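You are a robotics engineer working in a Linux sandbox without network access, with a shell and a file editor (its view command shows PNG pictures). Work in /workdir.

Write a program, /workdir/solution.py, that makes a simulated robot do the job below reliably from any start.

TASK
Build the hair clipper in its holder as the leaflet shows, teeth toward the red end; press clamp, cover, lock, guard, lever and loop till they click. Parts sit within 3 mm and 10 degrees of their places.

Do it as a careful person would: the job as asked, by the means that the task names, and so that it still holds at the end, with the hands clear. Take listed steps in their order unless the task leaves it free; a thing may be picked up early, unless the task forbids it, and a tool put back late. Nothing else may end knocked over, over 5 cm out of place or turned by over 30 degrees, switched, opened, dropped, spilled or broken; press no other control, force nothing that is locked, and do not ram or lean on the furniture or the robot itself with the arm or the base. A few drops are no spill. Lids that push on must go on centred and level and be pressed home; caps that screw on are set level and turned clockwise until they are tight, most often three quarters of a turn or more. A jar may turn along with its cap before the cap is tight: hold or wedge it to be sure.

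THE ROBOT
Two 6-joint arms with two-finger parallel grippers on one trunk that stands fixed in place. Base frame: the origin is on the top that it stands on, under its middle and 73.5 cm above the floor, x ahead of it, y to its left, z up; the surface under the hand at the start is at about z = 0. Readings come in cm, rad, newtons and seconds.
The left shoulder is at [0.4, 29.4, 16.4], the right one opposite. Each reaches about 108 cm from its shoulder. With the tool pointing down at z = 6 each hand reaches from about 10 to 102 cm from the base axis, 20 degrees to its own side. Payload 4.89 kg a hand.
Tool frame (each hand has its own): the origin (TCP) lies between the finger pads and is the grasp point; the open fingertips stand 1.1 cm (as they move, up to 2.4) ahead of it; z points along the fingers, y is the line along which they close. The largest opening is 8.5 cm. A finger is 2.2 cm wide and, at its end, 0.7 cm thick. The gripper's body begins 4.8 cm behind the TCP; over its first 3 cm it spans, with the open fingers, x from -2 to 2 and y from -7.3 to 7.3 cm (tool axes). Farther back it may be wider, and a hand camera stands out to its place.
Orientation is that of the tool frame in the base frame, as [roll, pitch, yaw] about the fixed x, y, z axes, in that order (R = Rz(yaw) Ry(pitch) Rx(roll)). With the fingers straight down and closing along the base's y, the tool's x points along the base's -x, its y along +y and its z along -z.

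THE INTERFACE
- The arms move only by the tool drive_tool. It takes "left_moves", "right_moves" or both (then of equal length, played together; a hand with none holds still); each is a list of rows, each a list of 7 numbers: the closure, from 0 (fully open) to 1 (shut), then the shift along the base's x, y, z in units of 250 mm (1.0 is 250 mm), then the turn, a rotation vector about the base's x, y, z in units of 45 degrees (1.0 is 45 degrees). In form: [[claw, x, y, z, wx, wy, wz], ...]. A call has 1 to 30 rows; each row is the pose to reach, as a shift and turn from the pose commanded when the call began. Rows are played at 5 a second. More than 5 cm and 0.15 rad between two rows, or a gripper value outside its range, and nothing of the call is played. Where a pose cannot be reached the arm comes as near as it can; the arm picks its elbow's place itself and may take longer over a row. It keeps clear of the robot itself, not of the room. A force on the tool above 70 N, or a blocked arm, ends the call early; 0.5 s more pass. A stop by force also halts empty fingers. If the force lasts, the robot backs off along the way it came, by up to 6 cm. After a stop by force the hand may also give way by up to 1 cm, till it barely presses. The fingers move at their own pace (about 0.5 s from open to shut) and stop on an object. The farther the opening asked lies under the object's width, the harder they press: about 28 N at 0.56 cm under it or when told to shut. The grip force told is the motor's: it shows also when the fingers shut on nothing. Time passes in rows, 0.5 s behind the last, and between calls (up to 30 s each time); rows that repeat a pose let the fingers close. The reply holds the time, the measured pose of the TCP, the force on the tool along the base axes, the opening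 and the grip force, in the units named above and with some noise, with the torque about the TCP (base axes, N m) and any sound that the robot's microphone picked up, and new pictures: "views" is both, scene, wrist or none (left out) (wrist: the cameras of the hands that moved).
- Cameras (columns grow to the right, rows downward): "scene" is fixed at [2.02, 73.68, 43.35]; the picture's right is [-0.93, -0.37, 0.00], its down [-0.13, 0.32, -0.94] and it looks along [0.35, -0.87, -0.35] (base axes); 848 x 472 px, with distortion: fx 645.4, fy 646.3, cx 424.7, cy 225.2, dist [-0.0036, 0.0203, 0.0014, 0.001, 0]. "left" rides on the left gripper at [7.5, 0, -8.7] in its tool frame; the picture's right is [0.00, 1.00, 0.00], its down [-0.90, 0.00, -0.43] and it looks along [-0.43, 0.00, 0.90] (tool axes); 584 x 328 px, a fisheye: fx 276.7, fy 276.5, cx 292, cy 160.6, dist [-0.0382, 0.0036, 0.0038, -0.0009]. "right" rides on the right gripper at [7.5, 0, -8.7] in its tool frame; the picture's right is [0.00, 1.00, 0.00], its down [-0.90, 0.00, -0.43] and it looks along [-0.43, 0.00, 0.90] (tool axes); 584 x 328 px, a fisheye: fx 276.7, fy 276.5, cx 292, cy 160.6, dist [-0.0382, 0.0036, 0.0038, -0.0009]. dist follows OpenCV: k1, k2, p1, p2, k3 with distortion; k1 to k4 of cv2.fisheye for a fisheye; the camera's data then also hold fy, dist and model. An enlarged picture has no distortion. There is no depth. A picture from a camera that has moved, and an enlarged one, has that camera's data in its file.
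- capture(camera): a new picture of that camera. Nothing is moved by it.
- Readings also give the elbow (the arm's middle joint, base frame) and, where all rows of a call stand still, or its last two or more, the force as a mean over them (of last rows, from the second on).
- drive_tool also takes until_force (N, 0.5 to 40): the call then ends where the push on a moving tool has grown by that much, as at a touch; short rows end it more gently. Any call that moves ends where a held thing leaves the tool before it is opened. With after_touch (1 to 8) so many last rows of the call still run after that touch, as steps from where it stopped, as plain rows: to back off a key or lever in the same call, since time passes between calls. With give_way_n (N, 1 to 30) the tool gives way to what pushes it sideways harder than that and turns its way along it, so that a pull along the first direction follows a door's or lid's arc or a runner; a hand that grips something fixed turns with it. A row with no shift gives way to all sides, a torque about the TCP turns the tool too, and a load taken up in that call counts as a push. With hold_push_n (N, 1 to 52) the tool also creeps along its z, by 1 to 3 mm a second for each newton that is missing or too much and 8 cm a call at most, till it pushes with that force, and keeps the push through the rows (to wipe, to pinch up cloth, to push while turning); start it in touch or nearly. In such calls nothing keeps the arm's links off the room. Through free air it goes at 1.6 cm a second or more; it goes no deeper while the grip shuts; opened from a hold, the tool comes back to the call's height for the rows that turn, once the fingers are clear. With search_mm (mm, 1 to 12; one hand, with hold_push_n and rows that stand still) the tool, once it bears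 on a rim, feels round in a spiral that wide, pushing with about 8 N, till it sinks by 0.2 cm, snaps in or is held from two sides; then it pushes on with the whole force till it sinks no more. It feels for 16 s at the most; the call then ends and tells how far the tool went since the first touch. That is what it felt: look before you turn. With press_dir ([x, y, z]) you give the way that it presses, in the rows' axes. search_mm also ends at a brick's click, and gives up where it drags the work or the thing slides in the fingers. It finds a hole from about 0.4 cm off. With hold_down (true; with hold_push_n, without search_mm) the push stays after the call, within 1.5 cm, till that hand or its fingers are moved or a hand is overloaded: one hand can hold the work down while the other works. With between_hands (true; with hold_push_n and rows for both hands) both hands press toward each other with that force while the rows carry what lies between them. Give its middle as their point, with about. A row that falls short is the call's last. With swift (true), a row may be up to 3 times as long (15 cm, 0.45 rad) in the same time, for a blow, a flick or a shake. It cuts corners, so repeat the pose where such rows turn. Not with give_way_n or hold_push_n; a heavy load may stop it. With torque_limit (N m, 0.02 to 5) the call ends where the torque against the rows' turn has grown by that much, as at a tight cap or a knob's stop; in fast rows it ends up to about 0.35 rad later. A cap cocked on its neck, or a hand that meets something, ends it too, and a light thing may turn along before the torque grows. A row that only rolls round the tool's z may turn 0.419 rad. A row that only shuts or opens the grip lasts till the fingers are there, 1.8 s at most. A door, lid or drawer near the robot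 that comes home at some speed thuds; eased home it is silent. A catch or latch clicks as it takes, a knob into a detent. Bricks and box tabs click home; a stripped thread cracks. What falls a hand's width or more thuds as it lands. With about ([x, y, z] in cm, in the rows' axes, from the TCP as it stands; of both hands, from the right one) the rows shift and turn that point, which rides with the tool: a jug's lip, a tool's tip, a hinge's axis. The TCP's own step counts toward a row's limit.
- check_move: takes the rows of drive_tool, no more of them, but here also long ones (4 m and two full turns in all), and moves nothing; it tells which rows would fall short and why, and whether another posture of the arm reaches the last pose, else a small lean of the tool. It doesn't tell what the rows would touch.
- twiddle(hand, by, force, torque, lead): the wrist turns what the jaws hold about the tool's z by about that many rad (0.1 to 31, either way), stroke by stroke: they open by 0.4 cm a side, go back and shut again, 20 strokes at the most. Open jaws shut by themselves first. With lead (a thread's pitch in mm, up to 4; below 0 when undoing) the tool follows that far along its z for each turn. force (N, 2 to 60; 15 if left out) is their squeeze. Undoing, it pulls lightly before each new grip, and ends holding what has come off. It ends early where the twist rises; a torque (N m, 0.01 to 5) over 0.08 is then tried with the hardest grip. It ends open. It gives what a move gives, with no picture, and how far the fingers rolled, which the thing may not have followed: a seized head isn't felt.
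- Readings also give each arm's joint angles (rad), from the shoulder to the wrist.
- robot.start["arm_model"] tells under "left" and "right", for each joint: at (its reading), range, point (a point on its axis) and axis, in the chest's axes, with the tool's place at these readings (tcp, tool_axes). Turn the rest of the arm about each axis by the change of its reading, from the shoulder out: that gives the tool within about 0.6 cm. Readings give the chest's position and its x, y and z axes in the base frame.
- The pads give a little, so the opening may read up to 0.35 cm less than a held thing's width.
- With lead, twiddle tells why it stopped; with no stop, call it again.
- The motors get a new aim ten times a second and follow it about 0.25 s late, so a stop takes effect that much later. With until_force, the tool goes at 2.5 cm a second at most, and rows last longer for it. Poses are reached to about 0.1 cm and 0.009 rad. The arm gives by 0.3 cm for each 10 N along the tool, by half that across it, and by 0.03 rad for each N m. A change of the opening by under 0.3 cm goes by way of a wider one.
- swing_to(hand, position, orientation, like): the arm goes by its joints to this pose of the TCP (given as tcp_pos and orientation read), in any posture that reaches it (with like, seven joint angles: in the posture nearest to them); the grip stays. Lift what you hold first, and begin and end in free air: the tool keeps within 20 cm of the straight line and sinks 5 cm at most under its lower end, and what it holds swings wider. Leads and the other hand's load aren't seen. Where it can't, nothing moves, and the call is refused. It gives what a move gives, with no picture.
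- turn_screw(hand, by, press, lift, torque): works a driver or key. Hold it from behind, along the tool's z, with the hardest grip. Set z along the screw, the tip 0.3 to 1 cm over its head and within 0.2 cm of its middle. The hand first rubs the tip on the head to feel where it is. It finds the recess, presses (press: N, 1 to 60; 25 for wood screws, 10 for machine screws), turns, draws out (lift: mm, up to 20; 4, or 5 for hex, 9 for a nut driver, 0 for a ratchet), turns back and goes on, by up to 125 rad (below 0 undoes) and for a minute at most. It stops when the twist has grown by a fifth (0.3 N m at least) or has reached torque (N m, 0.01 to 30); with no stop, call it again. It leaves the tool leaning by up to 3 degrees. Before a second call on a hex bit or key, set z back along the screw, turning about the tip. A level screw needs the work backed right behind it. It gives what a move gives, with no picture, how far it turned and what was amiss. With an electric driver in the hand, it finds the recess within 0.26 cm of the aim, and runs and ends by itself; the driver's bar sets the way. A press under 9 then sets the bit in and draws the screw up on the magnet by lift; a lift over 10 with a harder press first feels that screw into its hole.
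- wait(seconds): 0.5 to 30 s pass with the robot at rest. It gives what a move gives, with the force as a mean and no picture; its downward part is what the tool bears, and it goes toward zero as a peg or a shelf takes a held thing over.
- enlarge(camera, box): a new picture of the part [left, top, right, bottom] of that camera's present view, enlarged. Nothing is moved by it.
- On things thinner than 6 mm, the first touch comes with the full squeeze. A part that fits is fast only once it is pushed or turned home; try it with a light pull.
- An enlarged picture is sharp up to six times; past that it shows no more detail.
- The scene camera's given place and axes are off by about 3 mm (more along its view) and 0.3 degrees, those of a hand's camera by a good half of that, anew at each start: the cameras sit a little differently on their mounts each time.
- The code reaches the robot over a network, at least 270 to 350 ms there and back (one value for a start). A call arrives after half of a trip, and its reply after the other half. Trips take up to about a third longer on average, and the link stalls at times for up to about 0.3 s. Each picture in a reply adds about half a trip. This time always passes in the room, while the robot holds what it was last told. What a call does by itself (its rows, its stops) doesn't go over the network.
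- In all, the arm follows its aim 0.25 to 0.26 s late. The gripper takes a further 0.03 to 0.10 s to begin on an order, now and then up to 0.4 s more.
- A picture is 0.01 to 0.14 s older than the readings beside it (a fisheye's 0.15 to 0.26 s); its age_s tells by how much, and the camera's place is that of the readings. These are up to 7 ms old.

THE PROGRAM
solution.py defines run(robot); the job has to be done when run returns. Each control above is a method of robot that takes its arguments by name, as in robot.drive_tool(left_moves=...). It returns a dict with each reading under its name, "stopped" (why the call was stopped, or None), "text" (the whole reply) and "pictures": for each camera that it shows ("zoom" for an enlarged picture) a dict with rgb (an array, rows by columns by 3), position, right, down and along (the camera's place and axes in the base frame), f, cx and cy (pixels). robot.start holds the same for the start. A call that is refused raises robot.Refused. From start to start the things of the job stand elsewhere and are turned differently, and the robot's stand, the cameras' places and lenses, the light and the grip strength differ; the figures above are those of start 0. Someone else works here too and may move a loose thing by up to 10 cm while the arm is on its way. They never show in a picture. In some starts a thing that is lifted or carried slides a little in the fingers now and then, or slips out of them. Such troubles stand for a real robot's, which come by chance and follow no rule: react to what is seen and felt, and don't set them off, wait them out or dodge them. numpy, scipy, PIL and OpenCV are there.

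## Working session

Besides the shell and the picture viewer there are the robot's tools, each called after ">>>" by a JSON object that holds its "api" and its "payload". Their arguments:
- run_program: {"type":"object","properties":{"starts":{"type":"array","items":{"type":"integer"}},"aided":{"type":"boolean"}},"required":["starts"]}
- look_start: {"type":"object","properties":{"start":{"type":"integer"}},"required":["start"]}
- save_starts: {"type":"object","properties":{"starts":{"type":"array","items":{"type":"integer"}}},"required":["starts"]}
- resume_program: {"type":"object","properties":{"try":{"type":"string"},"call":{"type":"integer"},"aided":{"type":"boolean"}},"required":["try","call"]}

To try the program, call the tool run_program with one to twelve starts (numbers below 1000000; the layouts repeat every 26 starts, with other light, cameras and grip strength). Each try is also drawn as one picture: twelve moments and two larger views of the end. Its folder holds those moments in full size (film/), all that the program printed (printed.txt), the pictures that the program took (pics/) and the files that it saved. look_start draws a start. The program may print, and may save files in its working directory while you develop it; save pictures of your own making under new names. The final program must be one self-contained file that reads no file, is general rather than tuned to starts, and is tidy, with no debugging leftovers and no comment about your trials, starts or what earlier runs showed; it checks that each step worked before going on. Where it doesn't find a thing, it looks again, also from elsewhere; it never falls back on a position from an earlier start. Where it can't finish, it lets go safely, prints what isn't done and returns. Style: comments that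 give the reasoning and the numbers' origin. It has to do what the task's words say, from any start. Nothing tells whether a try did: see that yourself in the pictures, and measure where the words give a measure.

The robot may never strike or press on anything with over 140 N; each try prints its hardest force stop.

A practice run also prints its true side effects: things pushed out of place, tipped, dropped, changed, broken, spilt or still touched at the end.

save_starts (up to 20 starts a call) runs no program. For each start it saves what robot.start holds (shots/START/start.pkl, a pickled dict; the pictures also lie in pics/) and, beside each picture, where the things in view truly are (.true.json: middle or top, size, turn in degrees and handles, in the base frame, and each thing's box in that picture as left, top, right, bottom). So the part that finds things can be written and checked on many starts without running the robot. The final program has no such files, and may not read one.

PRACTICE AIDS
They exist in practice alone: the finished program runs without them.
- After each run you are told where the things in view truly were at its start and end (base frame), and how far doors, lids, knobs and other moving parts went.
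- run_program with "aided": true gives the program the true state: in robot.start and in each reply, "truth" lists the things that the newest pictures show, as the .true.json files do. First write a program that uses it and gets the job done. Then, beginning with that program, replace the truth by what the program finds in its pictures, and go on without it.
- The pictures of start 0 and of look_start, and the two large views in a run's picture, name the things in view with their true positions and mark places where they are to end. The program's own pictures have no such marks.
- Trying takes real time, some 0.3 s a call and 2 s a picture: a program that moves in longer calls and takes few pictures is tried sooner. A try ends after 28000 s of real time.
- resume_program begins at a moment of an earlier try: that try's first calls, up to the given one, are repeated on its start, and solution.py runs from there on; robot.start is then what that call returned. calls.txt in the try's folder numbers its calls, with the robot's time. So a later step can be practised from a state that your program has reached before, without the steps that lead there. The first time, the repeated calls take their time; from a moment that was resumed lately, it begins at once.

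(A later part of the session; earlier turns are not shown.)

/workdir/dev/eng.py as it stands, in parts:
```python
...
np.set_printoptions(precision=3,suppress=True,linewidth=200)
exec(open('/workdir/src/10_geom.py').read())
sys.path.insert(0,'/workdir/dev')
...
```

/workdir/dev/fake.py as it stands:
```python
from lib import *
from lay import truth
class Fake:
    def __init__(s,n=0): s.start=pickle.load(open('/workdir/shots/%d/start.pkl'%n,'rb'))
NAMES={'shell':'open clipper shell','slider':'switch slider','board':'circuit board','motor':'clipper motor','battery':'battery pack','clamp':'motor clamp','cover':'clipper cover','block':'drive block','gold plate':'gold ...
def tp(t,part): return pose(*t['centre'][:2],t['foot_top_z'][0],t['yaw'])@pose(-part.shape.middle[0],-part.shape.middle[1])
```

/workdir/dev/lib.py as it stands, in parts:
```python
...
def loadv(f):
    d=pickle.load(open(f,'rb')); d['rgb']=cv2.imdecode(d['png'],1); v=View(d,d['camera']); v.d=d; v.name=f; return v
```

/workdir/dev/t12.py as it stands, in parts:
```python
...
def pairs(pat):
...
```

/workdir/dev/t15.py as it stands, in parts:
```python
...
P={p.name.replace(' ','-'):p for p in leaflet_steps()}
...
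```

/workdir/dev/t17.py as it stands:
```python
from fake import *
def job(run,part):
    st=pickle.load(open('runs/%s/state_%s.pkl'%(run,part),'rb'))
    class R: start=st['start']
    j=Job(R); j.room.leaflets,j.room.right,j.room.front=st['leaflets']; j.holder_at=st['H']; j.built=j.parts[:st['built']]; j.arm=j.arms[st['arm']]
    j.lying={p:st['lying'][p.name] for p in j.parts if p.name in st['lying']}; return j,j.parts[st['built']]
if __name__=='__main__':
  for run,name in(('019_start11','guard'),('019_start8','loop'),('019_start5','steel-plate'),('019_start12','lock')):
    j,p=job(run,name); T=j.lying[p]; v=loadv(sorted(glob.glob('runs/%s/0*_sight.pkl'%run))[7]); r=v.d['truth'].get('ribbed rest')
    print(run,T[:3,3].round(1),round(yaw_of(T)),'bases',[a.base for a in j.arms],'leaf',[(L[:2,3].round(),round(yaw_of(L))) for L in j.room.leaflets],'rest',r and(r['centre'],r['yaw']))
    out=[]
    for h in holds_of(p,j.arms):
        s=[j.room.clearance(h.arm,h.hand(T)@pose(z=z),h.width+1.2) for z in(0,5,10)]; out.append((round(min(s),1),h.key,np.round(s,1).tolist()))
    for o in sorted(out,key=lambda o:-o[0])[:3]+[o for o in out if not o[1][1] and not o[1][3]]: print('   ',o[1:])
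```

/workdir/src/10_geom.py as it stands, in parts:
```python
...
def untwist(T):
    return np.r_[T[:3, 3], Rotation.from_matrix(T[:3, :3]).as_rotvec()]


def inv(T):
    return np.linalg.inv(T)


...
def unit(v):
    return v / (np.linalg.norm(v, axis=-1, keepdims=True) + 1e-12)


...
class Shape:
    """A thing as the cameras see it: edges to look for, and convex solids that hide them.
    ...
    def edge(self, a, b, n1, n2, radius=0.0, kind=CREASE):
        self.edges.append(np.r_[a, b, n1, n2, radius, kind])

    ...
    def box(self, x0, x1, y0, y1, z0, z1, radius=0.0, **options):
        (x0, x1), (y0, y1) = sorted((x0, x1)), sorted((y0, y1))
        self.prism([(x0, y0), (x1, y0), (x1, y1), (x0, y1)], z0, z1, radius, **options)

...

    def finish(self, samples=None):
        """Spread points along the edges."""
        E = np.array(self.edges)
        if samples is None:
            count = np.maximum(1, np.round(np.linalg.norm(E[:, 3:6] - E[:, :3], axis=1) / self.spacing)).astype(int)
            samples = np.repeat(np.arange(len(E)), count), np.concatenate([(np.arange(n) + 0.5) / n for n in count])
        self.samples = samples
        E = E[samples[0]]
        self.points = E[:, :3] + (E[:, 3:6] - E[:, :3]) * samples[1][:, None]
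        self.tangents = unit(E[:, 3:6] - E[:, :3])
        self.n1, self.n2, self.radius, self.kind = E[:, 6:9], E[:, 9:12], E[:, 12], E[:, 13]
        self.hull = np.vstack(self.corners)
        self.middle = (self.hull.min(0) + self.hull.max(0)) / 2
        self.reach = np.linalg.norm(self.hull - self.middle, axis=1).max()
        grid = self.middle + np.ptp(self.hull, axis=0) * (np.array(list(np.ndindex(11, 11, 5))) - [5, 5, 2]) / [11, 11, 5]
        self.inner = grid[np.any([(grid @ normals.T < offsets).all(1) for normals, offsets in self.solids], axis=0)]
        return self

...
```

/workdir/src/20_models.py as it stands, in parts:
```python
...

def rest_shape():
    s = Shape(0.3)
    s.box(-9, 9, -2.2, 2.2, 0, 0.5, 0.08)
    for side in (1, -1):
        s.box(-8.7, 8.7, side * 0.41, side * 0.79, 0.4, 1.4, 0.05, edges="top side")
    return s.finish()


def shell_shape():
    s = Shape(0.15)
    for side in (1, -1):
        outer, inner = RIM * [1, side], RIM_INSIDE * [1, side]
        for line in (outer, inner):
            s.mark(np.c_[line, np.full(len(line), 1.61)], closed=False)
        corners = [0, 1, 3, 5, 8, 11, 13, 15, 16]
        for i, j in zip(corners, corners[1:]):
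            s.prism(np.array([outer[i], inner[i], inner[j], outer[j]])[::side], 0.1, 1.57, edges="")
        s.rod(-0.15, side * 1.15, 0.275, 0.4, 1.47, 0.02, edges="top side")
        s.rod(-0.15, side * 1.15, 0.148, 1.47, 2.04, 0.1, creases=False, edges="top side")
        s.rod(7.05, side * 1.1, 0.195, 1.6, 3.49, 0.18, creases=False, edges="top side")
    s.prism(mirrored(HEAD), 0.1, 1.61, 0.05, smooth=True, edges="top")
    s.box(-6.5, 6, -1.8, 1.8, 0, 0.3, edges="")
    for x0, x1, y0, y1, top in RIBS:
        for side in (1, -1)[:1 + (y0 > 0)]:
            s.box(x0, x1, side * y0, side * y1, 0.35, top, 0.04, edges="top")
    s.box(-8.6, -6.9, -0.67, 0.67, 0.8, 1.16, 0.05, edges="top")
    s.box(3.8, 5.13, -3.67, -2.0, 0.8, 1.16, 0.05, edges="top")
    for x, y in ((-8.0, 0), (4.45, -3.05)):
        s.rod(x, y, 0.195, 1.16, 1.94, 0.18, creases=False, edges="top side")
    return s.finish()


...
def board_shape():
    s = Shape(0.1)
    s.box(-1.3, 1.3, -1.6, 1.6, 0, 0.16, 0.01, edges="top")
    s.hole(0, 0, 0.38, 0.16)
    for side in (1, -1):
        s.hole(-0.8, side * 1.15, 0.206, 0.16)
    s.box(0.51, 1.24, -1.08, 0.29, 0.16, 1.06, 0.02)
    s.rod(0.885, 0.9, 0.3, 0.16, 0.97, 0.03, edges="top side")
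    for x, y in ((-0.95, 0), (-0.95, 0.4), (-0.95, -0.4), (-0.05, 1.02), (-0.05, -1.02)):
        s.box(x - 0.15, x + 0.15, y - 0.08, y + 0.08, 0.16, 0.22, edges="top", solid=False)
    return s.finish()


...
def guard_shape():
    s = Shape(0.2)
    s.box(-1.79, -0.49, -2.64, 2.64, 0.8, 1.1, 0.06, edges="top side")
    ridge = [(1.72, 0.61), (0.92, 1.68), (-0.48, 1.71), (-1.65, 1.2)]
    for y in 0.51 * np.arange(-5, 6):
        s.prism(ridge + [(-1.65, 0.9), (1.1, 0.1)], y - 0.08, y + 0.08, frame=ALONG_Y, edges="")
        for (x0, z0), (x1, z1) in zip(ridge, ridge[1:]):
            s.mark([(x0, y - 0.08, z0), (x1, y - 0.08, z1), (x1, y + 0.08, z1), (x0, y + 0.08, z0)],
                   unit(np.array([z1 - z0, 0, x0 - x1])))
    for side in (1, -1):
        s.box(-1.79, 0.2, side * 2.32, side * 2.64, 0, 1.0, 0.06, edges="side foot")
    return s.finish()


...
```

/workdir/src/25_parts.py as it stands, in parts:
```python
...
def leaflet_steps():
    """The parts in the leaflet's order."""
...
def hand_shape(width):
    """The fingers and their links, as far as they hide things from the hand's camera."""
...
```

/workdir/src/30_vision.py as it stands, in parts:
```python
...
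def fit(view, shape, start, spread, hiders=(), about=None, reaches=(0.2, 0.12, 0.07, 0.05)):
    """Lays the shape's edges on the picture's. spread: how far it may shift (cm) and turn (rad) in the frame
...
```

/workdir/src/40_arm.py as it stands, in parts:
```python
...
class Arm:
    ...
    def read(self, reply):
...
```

```bash
cd /workdir && cp -r src dev/src_019 && python3 - <<'E'
def sub(p,*pairs):
    s=open(p).read()
    for a,b in zip(pairs[::2],pairs[1::2]):
        assert s.count(a)==1,(p,a,s.count(a)); s=s.replace(a,b)
    open(p,'w').write(s)
# ---- per-edge spacing
sub('src/10_geom.py',
'self.edges.append(np.r_[a, b, n1, n2, radius, kind])','self.edges.append(np.r_[a, b, n1, n2, radius, kind, self.spacing])',
'''    def finish(self, samples=None):
        """Spread points along the edges."""
        E = np.array(self.edges)
        if samples is None:
            count = np.maximum(1, np.round(np.linalg.norm(E[:, 3:6] - E[:, :3], axis=1) / self.spacing)).astype(int)
            samples = np.repeat(np.arange(len(E)), count), np.concatenate([(np.arange(n) + 0.5) / n for n in count])
        self.samples = samples
        E = E[samples[0]]
        self.points = E[:, :3] + (E[:, 3:6] - E[:, :3]) * samples[1][:, None]
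''','''    def finish(self):
        """Spreads points along the edges."""
        E = np.array(self.edges)
        count = np.maximum(1, np.round(np.linalg.norm(E[:, 3:6] - E[:, :3], axis=1) / E[:, 14])).astype(int)
        E, share = np.repeat(E, count, axis=0), np.concatenate([(np.arange(n) + 0.5) / n for n in count])
        self.points = E[:, :3] + (E[:, 3:6] - E[:, :3]) * share[:, None]
''')
s=open('src/20_models.py').read(); a=s.index('def rest_shape'); b=s.index('def shell_shape'); open('src/20_models.py','w').write(s[:a]+s[b:])
sub('src/20_models.py','''    s = Shape(0.2)
    s.box(-1.79, -0.49, -2.64, 2.64, 0.8, 1.1, 0.06, edges="top side")
''','''    s = Shape(0.1)
    s.box(-1.79, -0.49, -2.64, 2.64, 0.8, 1.1, 0.06, edges="top side")
    for side in (1, -1):
        s.box(-1.79, 0.2, side * 2.32, side * 2.64, 0, 1.0, 0.06, edges="side foot")
    s.spacing = 0.45    # else the many long edges of the fins outvote the few that run across
''','''                   unit(np.array([z1 - z0, 0, x0 - x1])))
    for side in (1, -1):
        s.box(-1.79, 0.2, side * 2.32, side * 2.64, 0, 1.0, 0.06, edges="side foot")
''','''                   unit(np.array([z1 - z0, 0, x0 - x1])))
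''')
E
OMP_NUM_THREADS=1 python3 dev/t15.py '01[79]_start*' guard
cat > dev/t22.py <<'E'
from t17 import *
import collections
R=collections.defaultdict(list); P={p.name.replace(' ','-'):p for p in leaflet_steps()}
for f in sorted(glob.glob('runs/01[79]_start*/[0-9]*_seated.pkl')):
    v=loadv(f); p=P[f.split('/')[-1].split('_')[1]]; S=[i for i in v.d['items'] if i[0]=='shell'][0][1]; hid=[(hand_shape(v.d['width']),v.d['hand'])]
    t=v.d['truth'][NAMES[p.name]]
    if t['tilt']>4: continue
    T,q=fit(v,p.shape,S@p.seat,[.15,.15,0,0,0,.05],hid); R[p.name].append((q,*untwist(inv(S@p.seat)@T)[[0,1,5]]))
for n,r in R.items(): r=np.array(r); print(n.ljust(12),len(r),'q',np.sort(r[:,0])[[0,1,len(r)//2]].round(2),'off',r[:,1:].mean(0).round(2),'sd',r[:,1:].std(0).round(2))
E
python3 dev/t22.py
```

```text
guard        9 q min 0.57 med 0.72 flip margin min 0.15 med 0.30 err [-0.   -0.01] [0.04 0.04] t 0.5
shell        16 q [0.65 0.68 0.77] off [-0.  0.  0.] sd [0. 0. 0.]
slider       16 q [0.67 0.69 0.75] off [0.02 0.   0.  ] sd [0.02 0.03 0.  ]
board        16 q [0.62 0.63 0.67] off [ 0.04 -0.   -0.  ] sd [0.02 0.03 0.01]
motor        10 q [0.63 0.66 0.7 ] off [ 0.   -0.02  0.  ] sd [0.03 0.05 0.01]
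battery      15 q [0.75 0.76 0.8 ] off [ 0. -0. -0.] sd [0.03 0.03 0.01]
clamp        14 q [0.62 0.69 0.74] off [ 0.01  0.   -0.  ] sd [0.01 0.   0.01]
cover        13 q [0.6  0.61 0.65] off [ 0.03 -0.03  0.01] sd [0.04 0.04 0.  ]
block        13 q [0.54 0.54 0.64] off [0.02 0.   0.  ] sd [0.04 0.04 0.01]
gold plate   13 q [0.64 0.65 0.74] off [ 0.02 -0.01  0.01] sd [0.05 0.03 0.01]
steel plate  12 q [0.68 0.74 0.79] off [0.   0.01 0.  ] sd [0.04 0.04 0.  ]
lock         10 q [0.53 0.65 0.74] off [ 0.04 -0.    0.  ] sd [0.04 0.03 0.01]
guard        9 q [0.3  0.45 0.64] off [-0.02  0.02  0.  ] sd [0.07 0.05 0.01]
lever        9 q [0.66 0.75 0.77] off [0.02 0.   0.  ] sd [0.03 0.05 0.01]
loop         8 q [0.66 0.72 0.73] off [ 0.02  0.01 -0.  ] sd [0.06 0.01 0.  ]
```

```bash
cd /workdir && cat mk && wc -l src/*.py dev/hooks.py && cat src/00_head.py src/10_geom.py src/25_parts.py
```

```text
#!/bin/bash
# mk hooks aid exp1 : builds solution.py from the sources and these dev files
cd /workdir; cat src/*.py > solution.py; for f in "$@"; do if [ -f dev/$f.py ]; then cat dev/$f.py; else echo "$f"; fi >> solution.py; done; python3 -m py_compile solution.py; rm -rf __pycache__
   11 src/00_head.py
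  169 src/10_geom.py
  176 src/20_models.py
   71 src/25_parts.py
  196 src/30_vision.py
  173 src/40_arm.py
   91 src/50_room.py
  150 src/55_find.py
   56 src/60_holds.py
  360 src/80_job.py
  101 dev/hooks.py
 1554 total
"""Builds the hair clipper in its holder, in the order of the leaflet.

Lengths are cm, angles degrees unless a name says otherwise. Each thing has a frame of its
own with z up from its foot and x toward the teeth of the finished clipper. The hand's frame
is the tool's turned upright: y along the closing line, z up, the camera on its -x side.
"""
import cv2
import numpy as np
from scipy.spatial.transform import Rotation


# ---------------------------------------------------------------- poses

def pose(x=0.0, y=0.0, z=0.0, yaw=0.0):
    """4x4 pose of an upright thing; cm and degrees."""
    T = np.eye(4)
    c, s = np.cos(np.radians(yaw)), np.sin(np.radians(yaw))
    T[:2, :2] = [[c, -s], [s, c]]
    T[:3, 3] = x, y, z
    return T


def twist(v):
    """4x4 pose from a shift (cm) and a rotation vector (rad)."""
    T = np.eye(4)
    T[:3, :3] = Rotation.from_rotvec(v[3:]).as_matrix()
    T[:3, 3] = v[:3]
    return T


def untwist(T):
    return np.r_[T[:3, 3], Rotation.from_matrix(T[:3, :3]).as_rotvec()]


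def inv(T):
    return np.linalg.inv(T)


def apply(T, points):
    return np.asarray(points, float) @ T[:3, :3].T + T[:3, 3]


def yaw_of(T):
    return np.degrees(np.arctan2(T[1, 0] - T[0, 1], T[0, 0] + T[1, 1]))


def tilt_of(T):
    return np.degrees(np.arccos(np.clip(T[2, 2], -1, 1)))


def wrap(angle, period=360.0):
    return (angle + period / 2) % period - period / 2


def unit(v):
    return v / (np.linalg.norm(v, axis=-1, keepdims=True) + 1e-12)


# ---------------------------------------------------------------- shapes

CREASE, OUTLINE, MARK = 0, 1, 2


class Shape:
    """A thing as the cameras see it: edges to look for, and convex solids that hide them.

    An edge lies between two faces and may be rounded. A CREASE shows whenever one of
    its faces does, an OUTLINE only where the surface turns away, a MARK lies in a face.
    """

    def __init__(self, spacing):
        self.spacing = spacing
        self.edges = []
        self.solids = []
        self.corners = []

    def edge(self, a, b, n1, n2, radius=0.0, kind=CREASE):
        self.edges.append(np.r_[a, b, n1, n2, radius, kind, self.spacing])

    def prism(self, outline, z0, z1, radius=0.0, smooth=False, creases=True, frame=None,
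              edges="top side foot", solid=True):
        """The counter-clockwise outline drawn out from z0 to z1, its edges rounded by radius."""
        M = np.eye(3) if frame is None else np.array(frame, float).T
        P = np.array(outline, float)
        along = unit(np.roll(P, -1, 0) - P)
        out = np.c_[along[:, 1], -along[:, 0]]
        before = np.roll(out, 1, 0)
        core = P - radius * (out + before) / (1 + (out * before).sum(1))[:, None]
        up, kind = M[:, 2], CREASE if creases else OUTLINE
        for i in range(len(P)):
            a, b, n = core[i], core[(i + 1) % len(P)], M @ np.r_[out[i], 0]
            if "top" in edges:
                self.edge(M @ np.r_[a, z1 - radius], M @ np.r_[b, z1 - radius], n, up, radius, kind)
            if "foot" in edges:
                self.edge(M @ np.r_[a, z0 + radius], M @ np.r_[b, z0 + radius], n, -up, radius, kind)
            if "side" in edges:
                self.edge(M @ np.r_[a, z0 + radius], M @ np.r_[a, z1 - radius], n, M @ np.r_[before[i], 0],
                          radius, OUTLINE if smooth else kind)
        if solid:
            normals = np.vstack([np.c_[out, np.zeros(len(P))], [0, 0, 1], [0, 0, -1]])
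            self.solids.append((normals @ M.T, np.r_[(out * P).sum(1), z1, -z0] - 0.45 * radius - 0.01))
            self.corners.append(np.vstack([np.c_[P, np.full(len(P), z)] for z in (z0, z1)]) @ M.T)

    def box(self, x0, x1, y0, y1, z0, z1, radius=0.0, **options):
        (x0, x1), (y0, y1) = sorted((x0, x1)), sorted((y0, y1))
        self.prism([(x0, y0), (x1, y0), (x1, y1), (x0, y1)], z0, z1, radius, **options)

    def rod(self, x, y, r, z0, z1, radius=0.0, **options):
        self.prism(circle(x, y, r), z0, z1, radius, smooth=True, **options)

    def loft(self, rings):
        """A smooth skin over counter-clockwise rings, from the bottom up; only its outline shows."""
        R = np.array(rings, float)
        faces = unit(np.cross(np.roll(R, -1, 1)[:-1] - R[1:], np.roll(R, -1, 1)[1:] - R[:-1]))
        faces = np.concatenate([np.tile([0, 0, -1.0], (1, R.shape[1], 1)), faces,
                                np.tile([0, 0, 1.0], (1, R.shape[1], 1))])
        for k, i in np.ndindex(R.shape[:2]):
            self.edge(R[k, i], R[k, (i + 1) % R.shape[1]], faces[k, i], faces[k + 1, i], kind=OUTLINE)
            if k:
                self.edge(R[k - 1, i], R[k, i], faces[k, i - 1], faces[k, i], kind=OUTLINE)
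        self.corners.append(R.reshape(-1, 3))

    def mark(self, points, normal=(0, 0, 1), closed=True):
        P = np.array(points, float)
        for i in range(len(P) - (not closed)):
            self.edge(P[i], P[(i + 1) % len(P)], normal, normal, 0.0, MARK)

    def hole(self, x, y, r, z, normal=(0, 0, 1)):
        self.mark(np.c_[circle(x, y, r), np.full(20, z)], normal)

    def finish(self):
        """Spreads points along the edges."""
        E = np.array(self.edges)
        count = np.maximum(1, np.round(np.linalg.norm(E[:, 3:6] - E[:, :3], axis=1) / E[:, 14])).astype(int)
        E, share = np.repeat(E, count, axis=0), np.concatenate([(np.arange(n) + 0.5) / n for n in count])
        self.points = E[:, :3] + (E[:, 3:6] - E[:, :3]) * share[:, None]
        self.tangents = unit(E[:, 3:6] - E[:, :3])
        self.n1, self.n2, self.radius, self.kind = E[:, 6:9], E[:, 9:12], E[:, 12], E[:, 13]
        self.hull = np.vstack(self.corners)
        self.middle = (self.hull.min(0) + self.hull.max(0)) / 2
        self.reach = np.linalg.norm(self.hull - self.middle, axis=1).max()
        grid = self.middle + np.ptp(self.hull, axis=0) * (np.array(list(np.ndindex(11, 11, 5))) - [5, 5, 2]) / [11, 11, 5]
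        self.inner = grid[np.any([(grid @ normals.T < offsets).all(1) for normals, offsets in self.solids], axis=0)]
        return self

    def hides(self, points, eye):
        """Which points (own frame) have one of the solids between them and the eye."""
        ray = eye - points
        start = points + 0.03 * unit(ray)
        hidden = np.zeros(len(points), bool)
        for normals, offsets in self.solids:
            room, speed = offsets - start @ normals.T, ray @ normals.T
            t = room / np.where(np.abs(speed) < 1e-9, 1e-9, speed)
            enter = np.where(speed <= -1e-9, t, 0).max(1)
            leave = np.where(speed > -1e-9, t, 1).min(1)
            hidden |= np.maximum(enter, 0) < leave
        return hidden

    def facing(self, eye):
        """The points as an eye (own frame) sees them on the rounded edges, and which of them face it."""
        view = unit(eye - self.points)
        front1, front2 = (self.n1 * view).sum(1) > 0.02, (self.n2 * view).sum(1) > 0.02
        between = unit(self.n1 + self.n2)
        grazing = unit(np.cross(self.tangents, view))
        grazing *= np.sign((grazing * between).sum(1))[:, None]
        outline = front1 != front2
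        points = self.points + self.radius[:, None] * np.where(outline[:, None], grazing, between)
        return points, outline | (front1 & front2 & (self.kind != OUTLINE))


def circle(x, y, r, n=20):
    a = np.arange(n) * 2 * np.pi / n
    r = r / np.cos(np.pi / n)
    return np.c_[x + r * np.cos(a), y + r * np.sin(a)]


ALONG_X = [(0, 0, 1), (0, -1, 0), (1, 0, 0)]    # outline in (z, -y), drawn out along x
ALONG_Y = [(1, 0, 0), (0, 0, 1), (0, -1, 0)]    # outline in (x, z), drawn out along -y


SHELL_IN_HOLDER = pose(-1.23, 0, 3.0)


class Part:
    """A part and how it is handled.

    seat: its place in the shell. grip: where the fingertips end on it, and
    what they span there. cross: the same for a second grip, to move it out of a tight spot.
    entry: how far over its seat it first meets anything. drop: how far over its seat it is let go, where the
    fingertips would meet the rim first. fold: in how many turns it looks the same. pivots: its hole lies so far
    beside the grip that it hides its pin from close by, and that 4 N on the pin turn it in the fingers.
    """

    def __init__(self, name, shape, seat, grip, cross, entry, drop=0.0, fold=1, clicks=False, on_rest=False,
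                 pivots=False):
        self.name, self.shape, self.seat, self.grip, self.cross = name, shape, seat, grip, cross
        self.entry, self.drop, self.fold, self.clicks, self.on_rest = entry, drop, fold, clicks, on_rest
        self.pivots = pivots
        self.low, self.high = shape.hull.min(0), shape.hull.max(0)
        self.size = np.sort((self.high - self.low)[:2])
        self.box = self.low + (self.high - self.low) * np.array(list(np.ndindex(5, 2, 2))) / [4, 1, 1]


def leaflet_steps():
    """The parts in the leaflet's order."""
    return [
        # Between the holder's side stops and clear of the lever's tab.
        Part("shell", shell_shape(), pose(), (pose(1.2, 0, 0.55), 4.5), (pose(-2, 0, 0.3), 4.5), 0.9),
        # The fingers stand ahead of the board's posts and over the ribs.
        Part("slider", slider_shape(), pose(0.65, 0, 0.38), (pose(0.75, 0, 0.62), 1.2), (pose(0, 0, 0.2), 1.2), 0.35,
             fold=4),
        Part("board", board_shape(), pose(0.65, 0, 1.47), (pose(0, 0, -0.12), 3.2), (pose(0, 0, 0.03, 90), 2.6), 0.75,
             drop=0.27, on_rest=True),
        Part("motor", motor_shape(), pose(3.75, 0, 0.38), (pose(0, 0, 0.7), 2.38), (pose(0.2, 0, 0.3, 90), 3.18), 0.7,
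             drop=0.53),
        Part("battery", battery_shape(), pose(-3.65, 0, 0.38), (pose(0.3, 0, 1.05), 2.6), (pose(0, 0, 0.3, 90), 4.8),
             0.9, drop=0.2),
        Part("clamp", clamp_shape(), pose(3.75, 0, 1.0), (pose(0, 0, 0.85), 3.15), (pose(0, 0, 0.5, 90), 1.2), 1.2,
             fold=2, clicks=True),
        Part("cover", cover_shape(), pose(0, 0, 1.6), (pose(-0.5, 0, 0.3), 4.55), (pose(-2, 0, 0.2), 4.55), 1.0,
             clicks=True),
        Part("block", pinned_shape(-0.9, 1.6, 1.7, 0.9), pose(7.05, 0, 1.6), (pose(0.35, 0, 0.2), 3.4),
             (pose(0.35, 0, 0.15, 90), 2.5), 1.9),
        Part("gold plate", pinned_shape(-0.8, 2.3, 2.0, 0.24, 0.5), pose(7.05, 0, 2.5), (pose(0.6, 0, -0.2), 4.0),
             (pose(1.0, 0, 0.03, 90), 3.6), 1.0, on_rest=True),
        Part("steel plate", pinned_shape(-1.0, 2.7, 2.3, 0.3, 0.5), pose(7.05, 0, 2.75), (pose(0.7, 0, -0.2), 4.6),
             (pose(1.1, 0, 0.03, 90), 4.2), 0.75, on_rest=True),
        Part("lock", lock_shape(), pose(7.05, 0, 3.05), (pose(0.25, 0, 0.25), 3.4), (pose(0, 0, 0.15, 90), 1.4), 0.45,
             fold=2, clicks=True),
        Part("guard", guard_shape(), pose(9.74, 0, 2.43), (pose(-0.6, 0, 0.15), 5.28), (pose(0, 0, 0.2, 90), 3.5), 0.65,
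             clicks=True),
        # Held by its ends: no finger fits between it and the cover.
        Part("lever", lever_shape(), pose(4.45, -3.05, 1.16), (pose(-1.4, -0.55, 0.2, 90), 4.0),
             (pose(-1.6, -0.1, 0.15), 0.6), 0.8, clicks=True),
        # Held by the large ring: beside the small one the fingers would meet the shell.
        Part("loop", loop_shape(), pose(-8.0, 0, 1.16), (pose(-1.435, 0, 0.15), 1.98), (pose(-0.92, 0, 0.15, 90), 3.0),
             0.8, clicks=True, pivots=True),
    ]


def hand_shape(width):
    """The fingers and their links, as far as they hide things from the hand's camera."""
    s, tip = Shape(1.0), -tip_depth(width)
    for side in (1, -1):
        s.box(-1.2, 1.2, side * (width / 2 - 0.02), side * (width / 2 + 0.85), tip - 0.05, tip + 4)
        s.box(-0.9, 0.9, side * width / 2, side * (width / 2 + 1.5), tip + 1.2, tip + 4, edges="")
        s.box(-2.0, 2.0, side * (width / 2 - 0.1), side * (width / 2 + 3.6), tip + 3.6, 8, edges="")
    s.box(-2.0, 2.0, -7, 7, 4.6, 8, edges="")
    return s.finish()
```

```bash
cd /workdir && cat src/30_vision.py
```

```text
# ---------------------------------------------------------------- seeing

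class View:
    """A picture and the pose of its camera (x right, y down, z along)."""

    def __init__(self, picture, camera):
        self.rgb = np.ascontiguousarray(picture["rgb"])
        self.camera = camera
        self.size = np.array(self.rgb.shape[1::-1])
        self.focal = np.array([picture["f"], picture.get("fy", picture["f"])], float)
        self.centre = np.array([picture["cx"], picture["cy"]], float)
        self.fisheye = np.array(picture["dist"][:4], float) if picture.get("model") == "fisheye" else None
        self.smooth = cv2.GaussianBlur(self.rgb.astype(np.float32), (0, 0), 0.9)

    def project(self, points):
        P = (np.asarray(points, float) - self.camera[:3, 3]) @ self.camera[:3, :3]
        if self.fisheye is None:
            return self.centre + self.focal * P[..., :2] / np.maximum(P[..., 2:], 1e-3)
        radius = np.linalg.norm(P[..., :2], axis=-1, keepdims=True) + 1e-12
        angle = np.arctan2(radius, P[..., 2:])
        return self.centre + self.focal * P[..., :2] / radius * self.bent(angle)

    def bent(self, angle):
        return angle * np.polyval(np.r_[self.fisheye[::-1], 1], angle ** 2)

    def meet(self, pixels, z):
        """Where the rays of these pixels meet the level z."""
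        q = (np.asarray(pixels, float) - self.centre) / self.focal
        if self.fisheye is not None:
            radius = np.linalg.norm(q, axis=-1, keepdims=True) + 1e-12
            angles = np.linspace(0, 1.45, 200)
            q = q / radius * np.tan(np.interp(radius, self.bent(angles), angles))
        ray = np.concatenate([q, np.ones_like(q[..., :1])], -1) @ self.camera[:3, :3].T
        return self.camera[:3, 3] + ray * (z - self.camera[2, 3]) / ray[..., 2:]

    def scale(self, point):
        """Pixels per cm at this point."""
        return np.linalg.norm(self.project(point + 0.01 * self.camera[:3, 1]) - self.project(point)) * 100

    def inside(self, pixels, margin=3):
        return ((pixels >= margin) & (pixels < self.size - margin - 1)).all(-1)

    def sample(self, pixels):
        Q = np.asarray(pixels, np.float32)
        return cv2.remap(self.smooth, Q[..., 0], Q[..., 1], cv2.INTER_LINEAR, borderMode=cv2.BORDER_REPLICATE)

    def edges_of(self, shape, T, hiders=()):
        """The shape's edge points in sight (own frame), their pixels, and the edges' normals in the picture."""
        eye = apply(inv(T), self.camera[:3, 3])
        points, facing = shape.facing(eye)
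        seen = np.flatnonzero(facing)
        seen = seen[~shape.hides(points[seen], eye)]
        for other, place in hiders:
            back = inv(place)
            seen = seen[~other.hides(apply(back @ T, points[seen]), apply(back, self.camera[:3, 3]))]
        pixels = self.project(apply(T, points[seen]))
        along = self.project(apply(T, points[seen] + 0.01 * shape.tangents[seen])) - pixels
        return points[seen], pixels, unit(np.c_[-along[:, 1], along[:, 0]])

    def nearest_edges(self, pixels, normals, reach):
        """For each pixel: how far along its normal the likeliest edge lies, and how clear that is (0 to 1)."""
        steps = np.arange(-np.ceil(reach) - 1, np.ceil(reach) + 1.01, 0.5)
        line = pixels[:, None] + normals[:, None] * steps[:, None]
        along = np.c_[normals[:, 1], -normals[:, 0]][:, None]
        before, middle, after = (self.sample(line + d * along) for d in (-1.5, 0, 1.5))
        profile = (before + middle + after) / 3
        across = np.linalg.norm(profile[:, 2:] - profile[:, :-2], axis=2)
        # A true edge changes across the line and not along it.
        clear = np.maximum(0, across - 0.5 * np.linalg.norm(after - before, axis=2)[:, 1:-1])[:, 1:-1]
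        peak = (across[:, 1:-1] >= across[:, :-2]) & (across[:, 1:-1] > across[:, 2:])
        merit = peak * clear ** 0.7 * np.exp(-(steps[2:-2] / reach) ** 2)
        rows, best = np.arange(len(pixels)), merit.argmax(1)
        a, b, c = (across[rows, best + k] for k in range(3))
        offset = steps[best + 2] + 0.25 * np.clip((a - c) / np.minimum(a - 2 * b + c, -1e-6), -1, 1)
        strength = (clear * peak)[rows, best] ** 2
        return offset, strength / (strength + FAINT ** 2)


FAINT = 4.0         # grey levels per pixel: an edge this faint counts half; the cameras' grain stays under it
EDGE_ERROR = 0.06   # cm: what one edge point is worth, given that its neighbours share the model's error


def matches(view, shape, T, reach, hiders):
    """Edge points (own frame), where the picture has them, their normals and weights; reach in cm."""
    points, pixels, normals = view.edges_of(shape, T, hiders)
    keep = view.inside(pixels)
    points, pixels, normals = points[keep], pixels[keep], normals[keep]
    if not len(points):
        return points, pixels, normals, np.zeros(0)
    offset, weight = view.nearest_edges(pixels, normals, max(2.0, reach * view.scale(apply(T, points.mean(0)))))
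    return points, pixels + normals * offset[:, None], normals, weight


def settle(misfit, weight, v, spread, tolerance):
    """Robust Gauss-Newton steps on misfit(v) (cm), with v held near zero by its spread."""
    free = np.flatnonzero(spread)
    for _ in range(4):
        r = misfit(v)
        J = np.array([(misfit(v + 1e-4 * np.eye(len(v))[k]) - r) / 1e-4 for k in free]).T
        w = weight / (1 + (r / tolerance) ** 2) / EDGE_ERROR ** 2
        v = v.copy()
        v[free] -= np.linalg.solve(J.T @ (J * w[:, None]) + np.diag(spread[free] ** -2.0),
                                   J.T @ (w * r) + v[free] / spread[free] ** 2)
    return v


def fit(view, shape, start, spread, hiders=(), about=None, reaches=(0.2, 0.12, 0.07, 0.05)):
    """Lays the shape's edges on the picture's. spread: how far it may shift (cm) and turn (rad) in the frame
    about. Gives the pose and the share of the edges that were found there."""
    about = start if about is None else about
    spread, rest, v = np.array(spread, float), inv(about) @ start, np.zeros(6)
    for reach in reaches:
        T = about @ twist(v) @ rest
        points, pixels, normals, weight = matches(view, shape, T, reach, hiders)
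        if len(points) < 8:
            return start, 0.0
        scale = view.scale(apply(T, points.mean(0)))

        def misfit(u):
            return ((view.project(apply(about @ twist(u) @ rest, points)) - pixels) * normals).sum(1) / scale
        v = settle(misfit, weight, v, spread, max(0.3 * reach, 0.6 / scale))
    return about @ twist(v) @ rest, float(np.mean(weight * np.exp(-(misfit(v) / max(0.035, 1 / scale)) ** 2)))


def scan(view, shape, poses, radius, grain, hiders=(), keep=3):
    """Tries each pose at every level shift up to radius, in steps of grain (cm); gives the best (merit, pose)."""
    middle = apply(poses[0], shape.middle)
    scale = view.scale(middle)
    shrink = min(1.0, 1 / (grain * scale))
    span, half = int(np.ceil(radius * scale * shrink)), int((radius + 1.3 * shape.reach) * scale * shrink) + 4
    small = cv2.resize(view.rgb, None, fx=shrink, fy=shrink, interpolation=cv2.INTER_AREA)
    origin = np.round(view.project(middle) * shrink) - half
    small = cv2.warpAffine(small, np.c_[np.eye(2), -origin], (2 * half + 1,) * 2, borderMode=cv2.BORDER_REPLICATE)
    gy, gx = np.gradient(cv2.GaussianBlur(small.astype(np.float32), (0, 0), 0.6), axis=(0, 1))
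    xx, xy, yy = (gx * gx).sum(2), (gx * gy).sum(2), (gy * gy).sum(2)
    # For twelve ways: how much more the colour changes that way than at right angles to it.
    maps = np.array([(xx - yy) * np.cos(a) + 2 * xy * np.sin(a) for a in np.arange(12) * np.pi / 6], np.float32)
    maps = np.maximum(maps / (xx + yy + (1.5 * FAINT) ** 2), -0.2)
    in_picture = view.inside((np.dstack(np.indices(xx.shape)[::-1]) + origin) / shrink, 0)
    windows = np.lib.stride_tricks.sliding_window_view(maps * in_picture, (2 * span + 1,) * 2, (1, 2))
    found = []
    for T in poses:
        _, pixels, normals = view.edges_of(shape, T, hiders)
        if len(pixels) < 8:
            continue
        every = 1 + len(pixels) // 250
        corner = np.round((pixels[::every] + 0.5) * shrink - 0.5 - origin).astype(int) - span
        corner = np.clip(corner, 0, 2 * (half - span))
        way = np.round(np.arctan2(normals[::every, 1], normals[::every, 0]) * 12 / np.pi).astype(int) % 12
        merit = windows[way, corner[:, 1], corner[:, 0]].mean(0)
        # Shadows, highlights and evenly spaced teeth give side peaks, and the true one need not be the highest.
        peaks = np.argwhere(merit == cv2.dilate(merit, np.ones((5, 5))))
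        middle = apply(T, shape.middle)
        for peak in peaks[np.argsort(-merit[tuple(peaks.T)])[:3]]:
            shift = view.meet(view.project(middle) + (peak[::-1] - span) / shrink, middle[2]) - middle
            found.append((float(merit[tuple(peak)]), pose(*shift) @ T))
    best = []
    for merit, T in sorted(found, key=lambda f: -f[0]):
        if len(best) < keep and all(apart(shape, T, other) > 3.5 * grain for _, other in best):
            best.append((merit, T))
    return best


def apart(shape, A, B):
    """How far the shape's farthest point moves between two poses."""
    return np.linalg.norm(apply(A, shape.hull) - apply(B, shape.hull), axis=1).max()


def placings(view, shape, near, radius, turns, hiders=(), keep=3):
    """The upright shape's best fits within radius of the pose near, turned about its middle by one of the turns."""
    own, pixel = pose(*shape.middle[:2]), 1 / view.scale(apply(near, shape.middle))
    grain, fits = max(0.06, shape.reach / 30, radius / 40, pixel), []
    for _, T in scan(view, shape, [near @ own @ pose(yaw=a) @ inv(own) for a in turns], radius, grain, hiders, keep):
        if grain > max(0.1, pixel):
            closer = [T @ own @ pose(yaw=a) @ inv(own) for a in np.arange(-3, 3.1, 0.75)]
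            T = (scan(view, shape, closer, 2 * grain, 0.08, hiders, 1) or [(0, T)])[0][1]
        fits.append(fit(view, shape, T, [0.3, 0.3, 0, 0, 0, 0.1], hiders))
    return fits


def place_of(view, shape, near, radius, turns, hiders=()):
    return max(placings(view, shape, near, radius, turns, hiders, 5), key=lambda f: f[1], default=(near, 0.0))


def imprint(view, shape, T, hiders):
    """The shape's clear edges just as this enlarged picture has them. That holds from this viewpoint only, but it
    is free of the model's errors, which would else pass for a slide of the part in the fingers."""
    points, pixels, normals, weight = matches(view, shape, T, 0.06, hiders)
    clear, camera = weight > 0.7, inv(T) @ view.camera
    depth = apply(inv(camera), points[clear])[:, 2:]
    copy = Shape(shape.spacing)
    copy.points = apply(camera, np.c_[(pixels[clear] - view.centre) / view.focal * depth, depth])
    copy.tangents = normals[clear, ::-1] * [1, -1] @ camera[:3, :2].T
    copy.n1 = copy.n2 = unit(camera[:3, 3] - copy.points)
    copy.radius, copy.kind = np.zeros(len(depth)), np.full(len(depth), MARK)
    return copy
```

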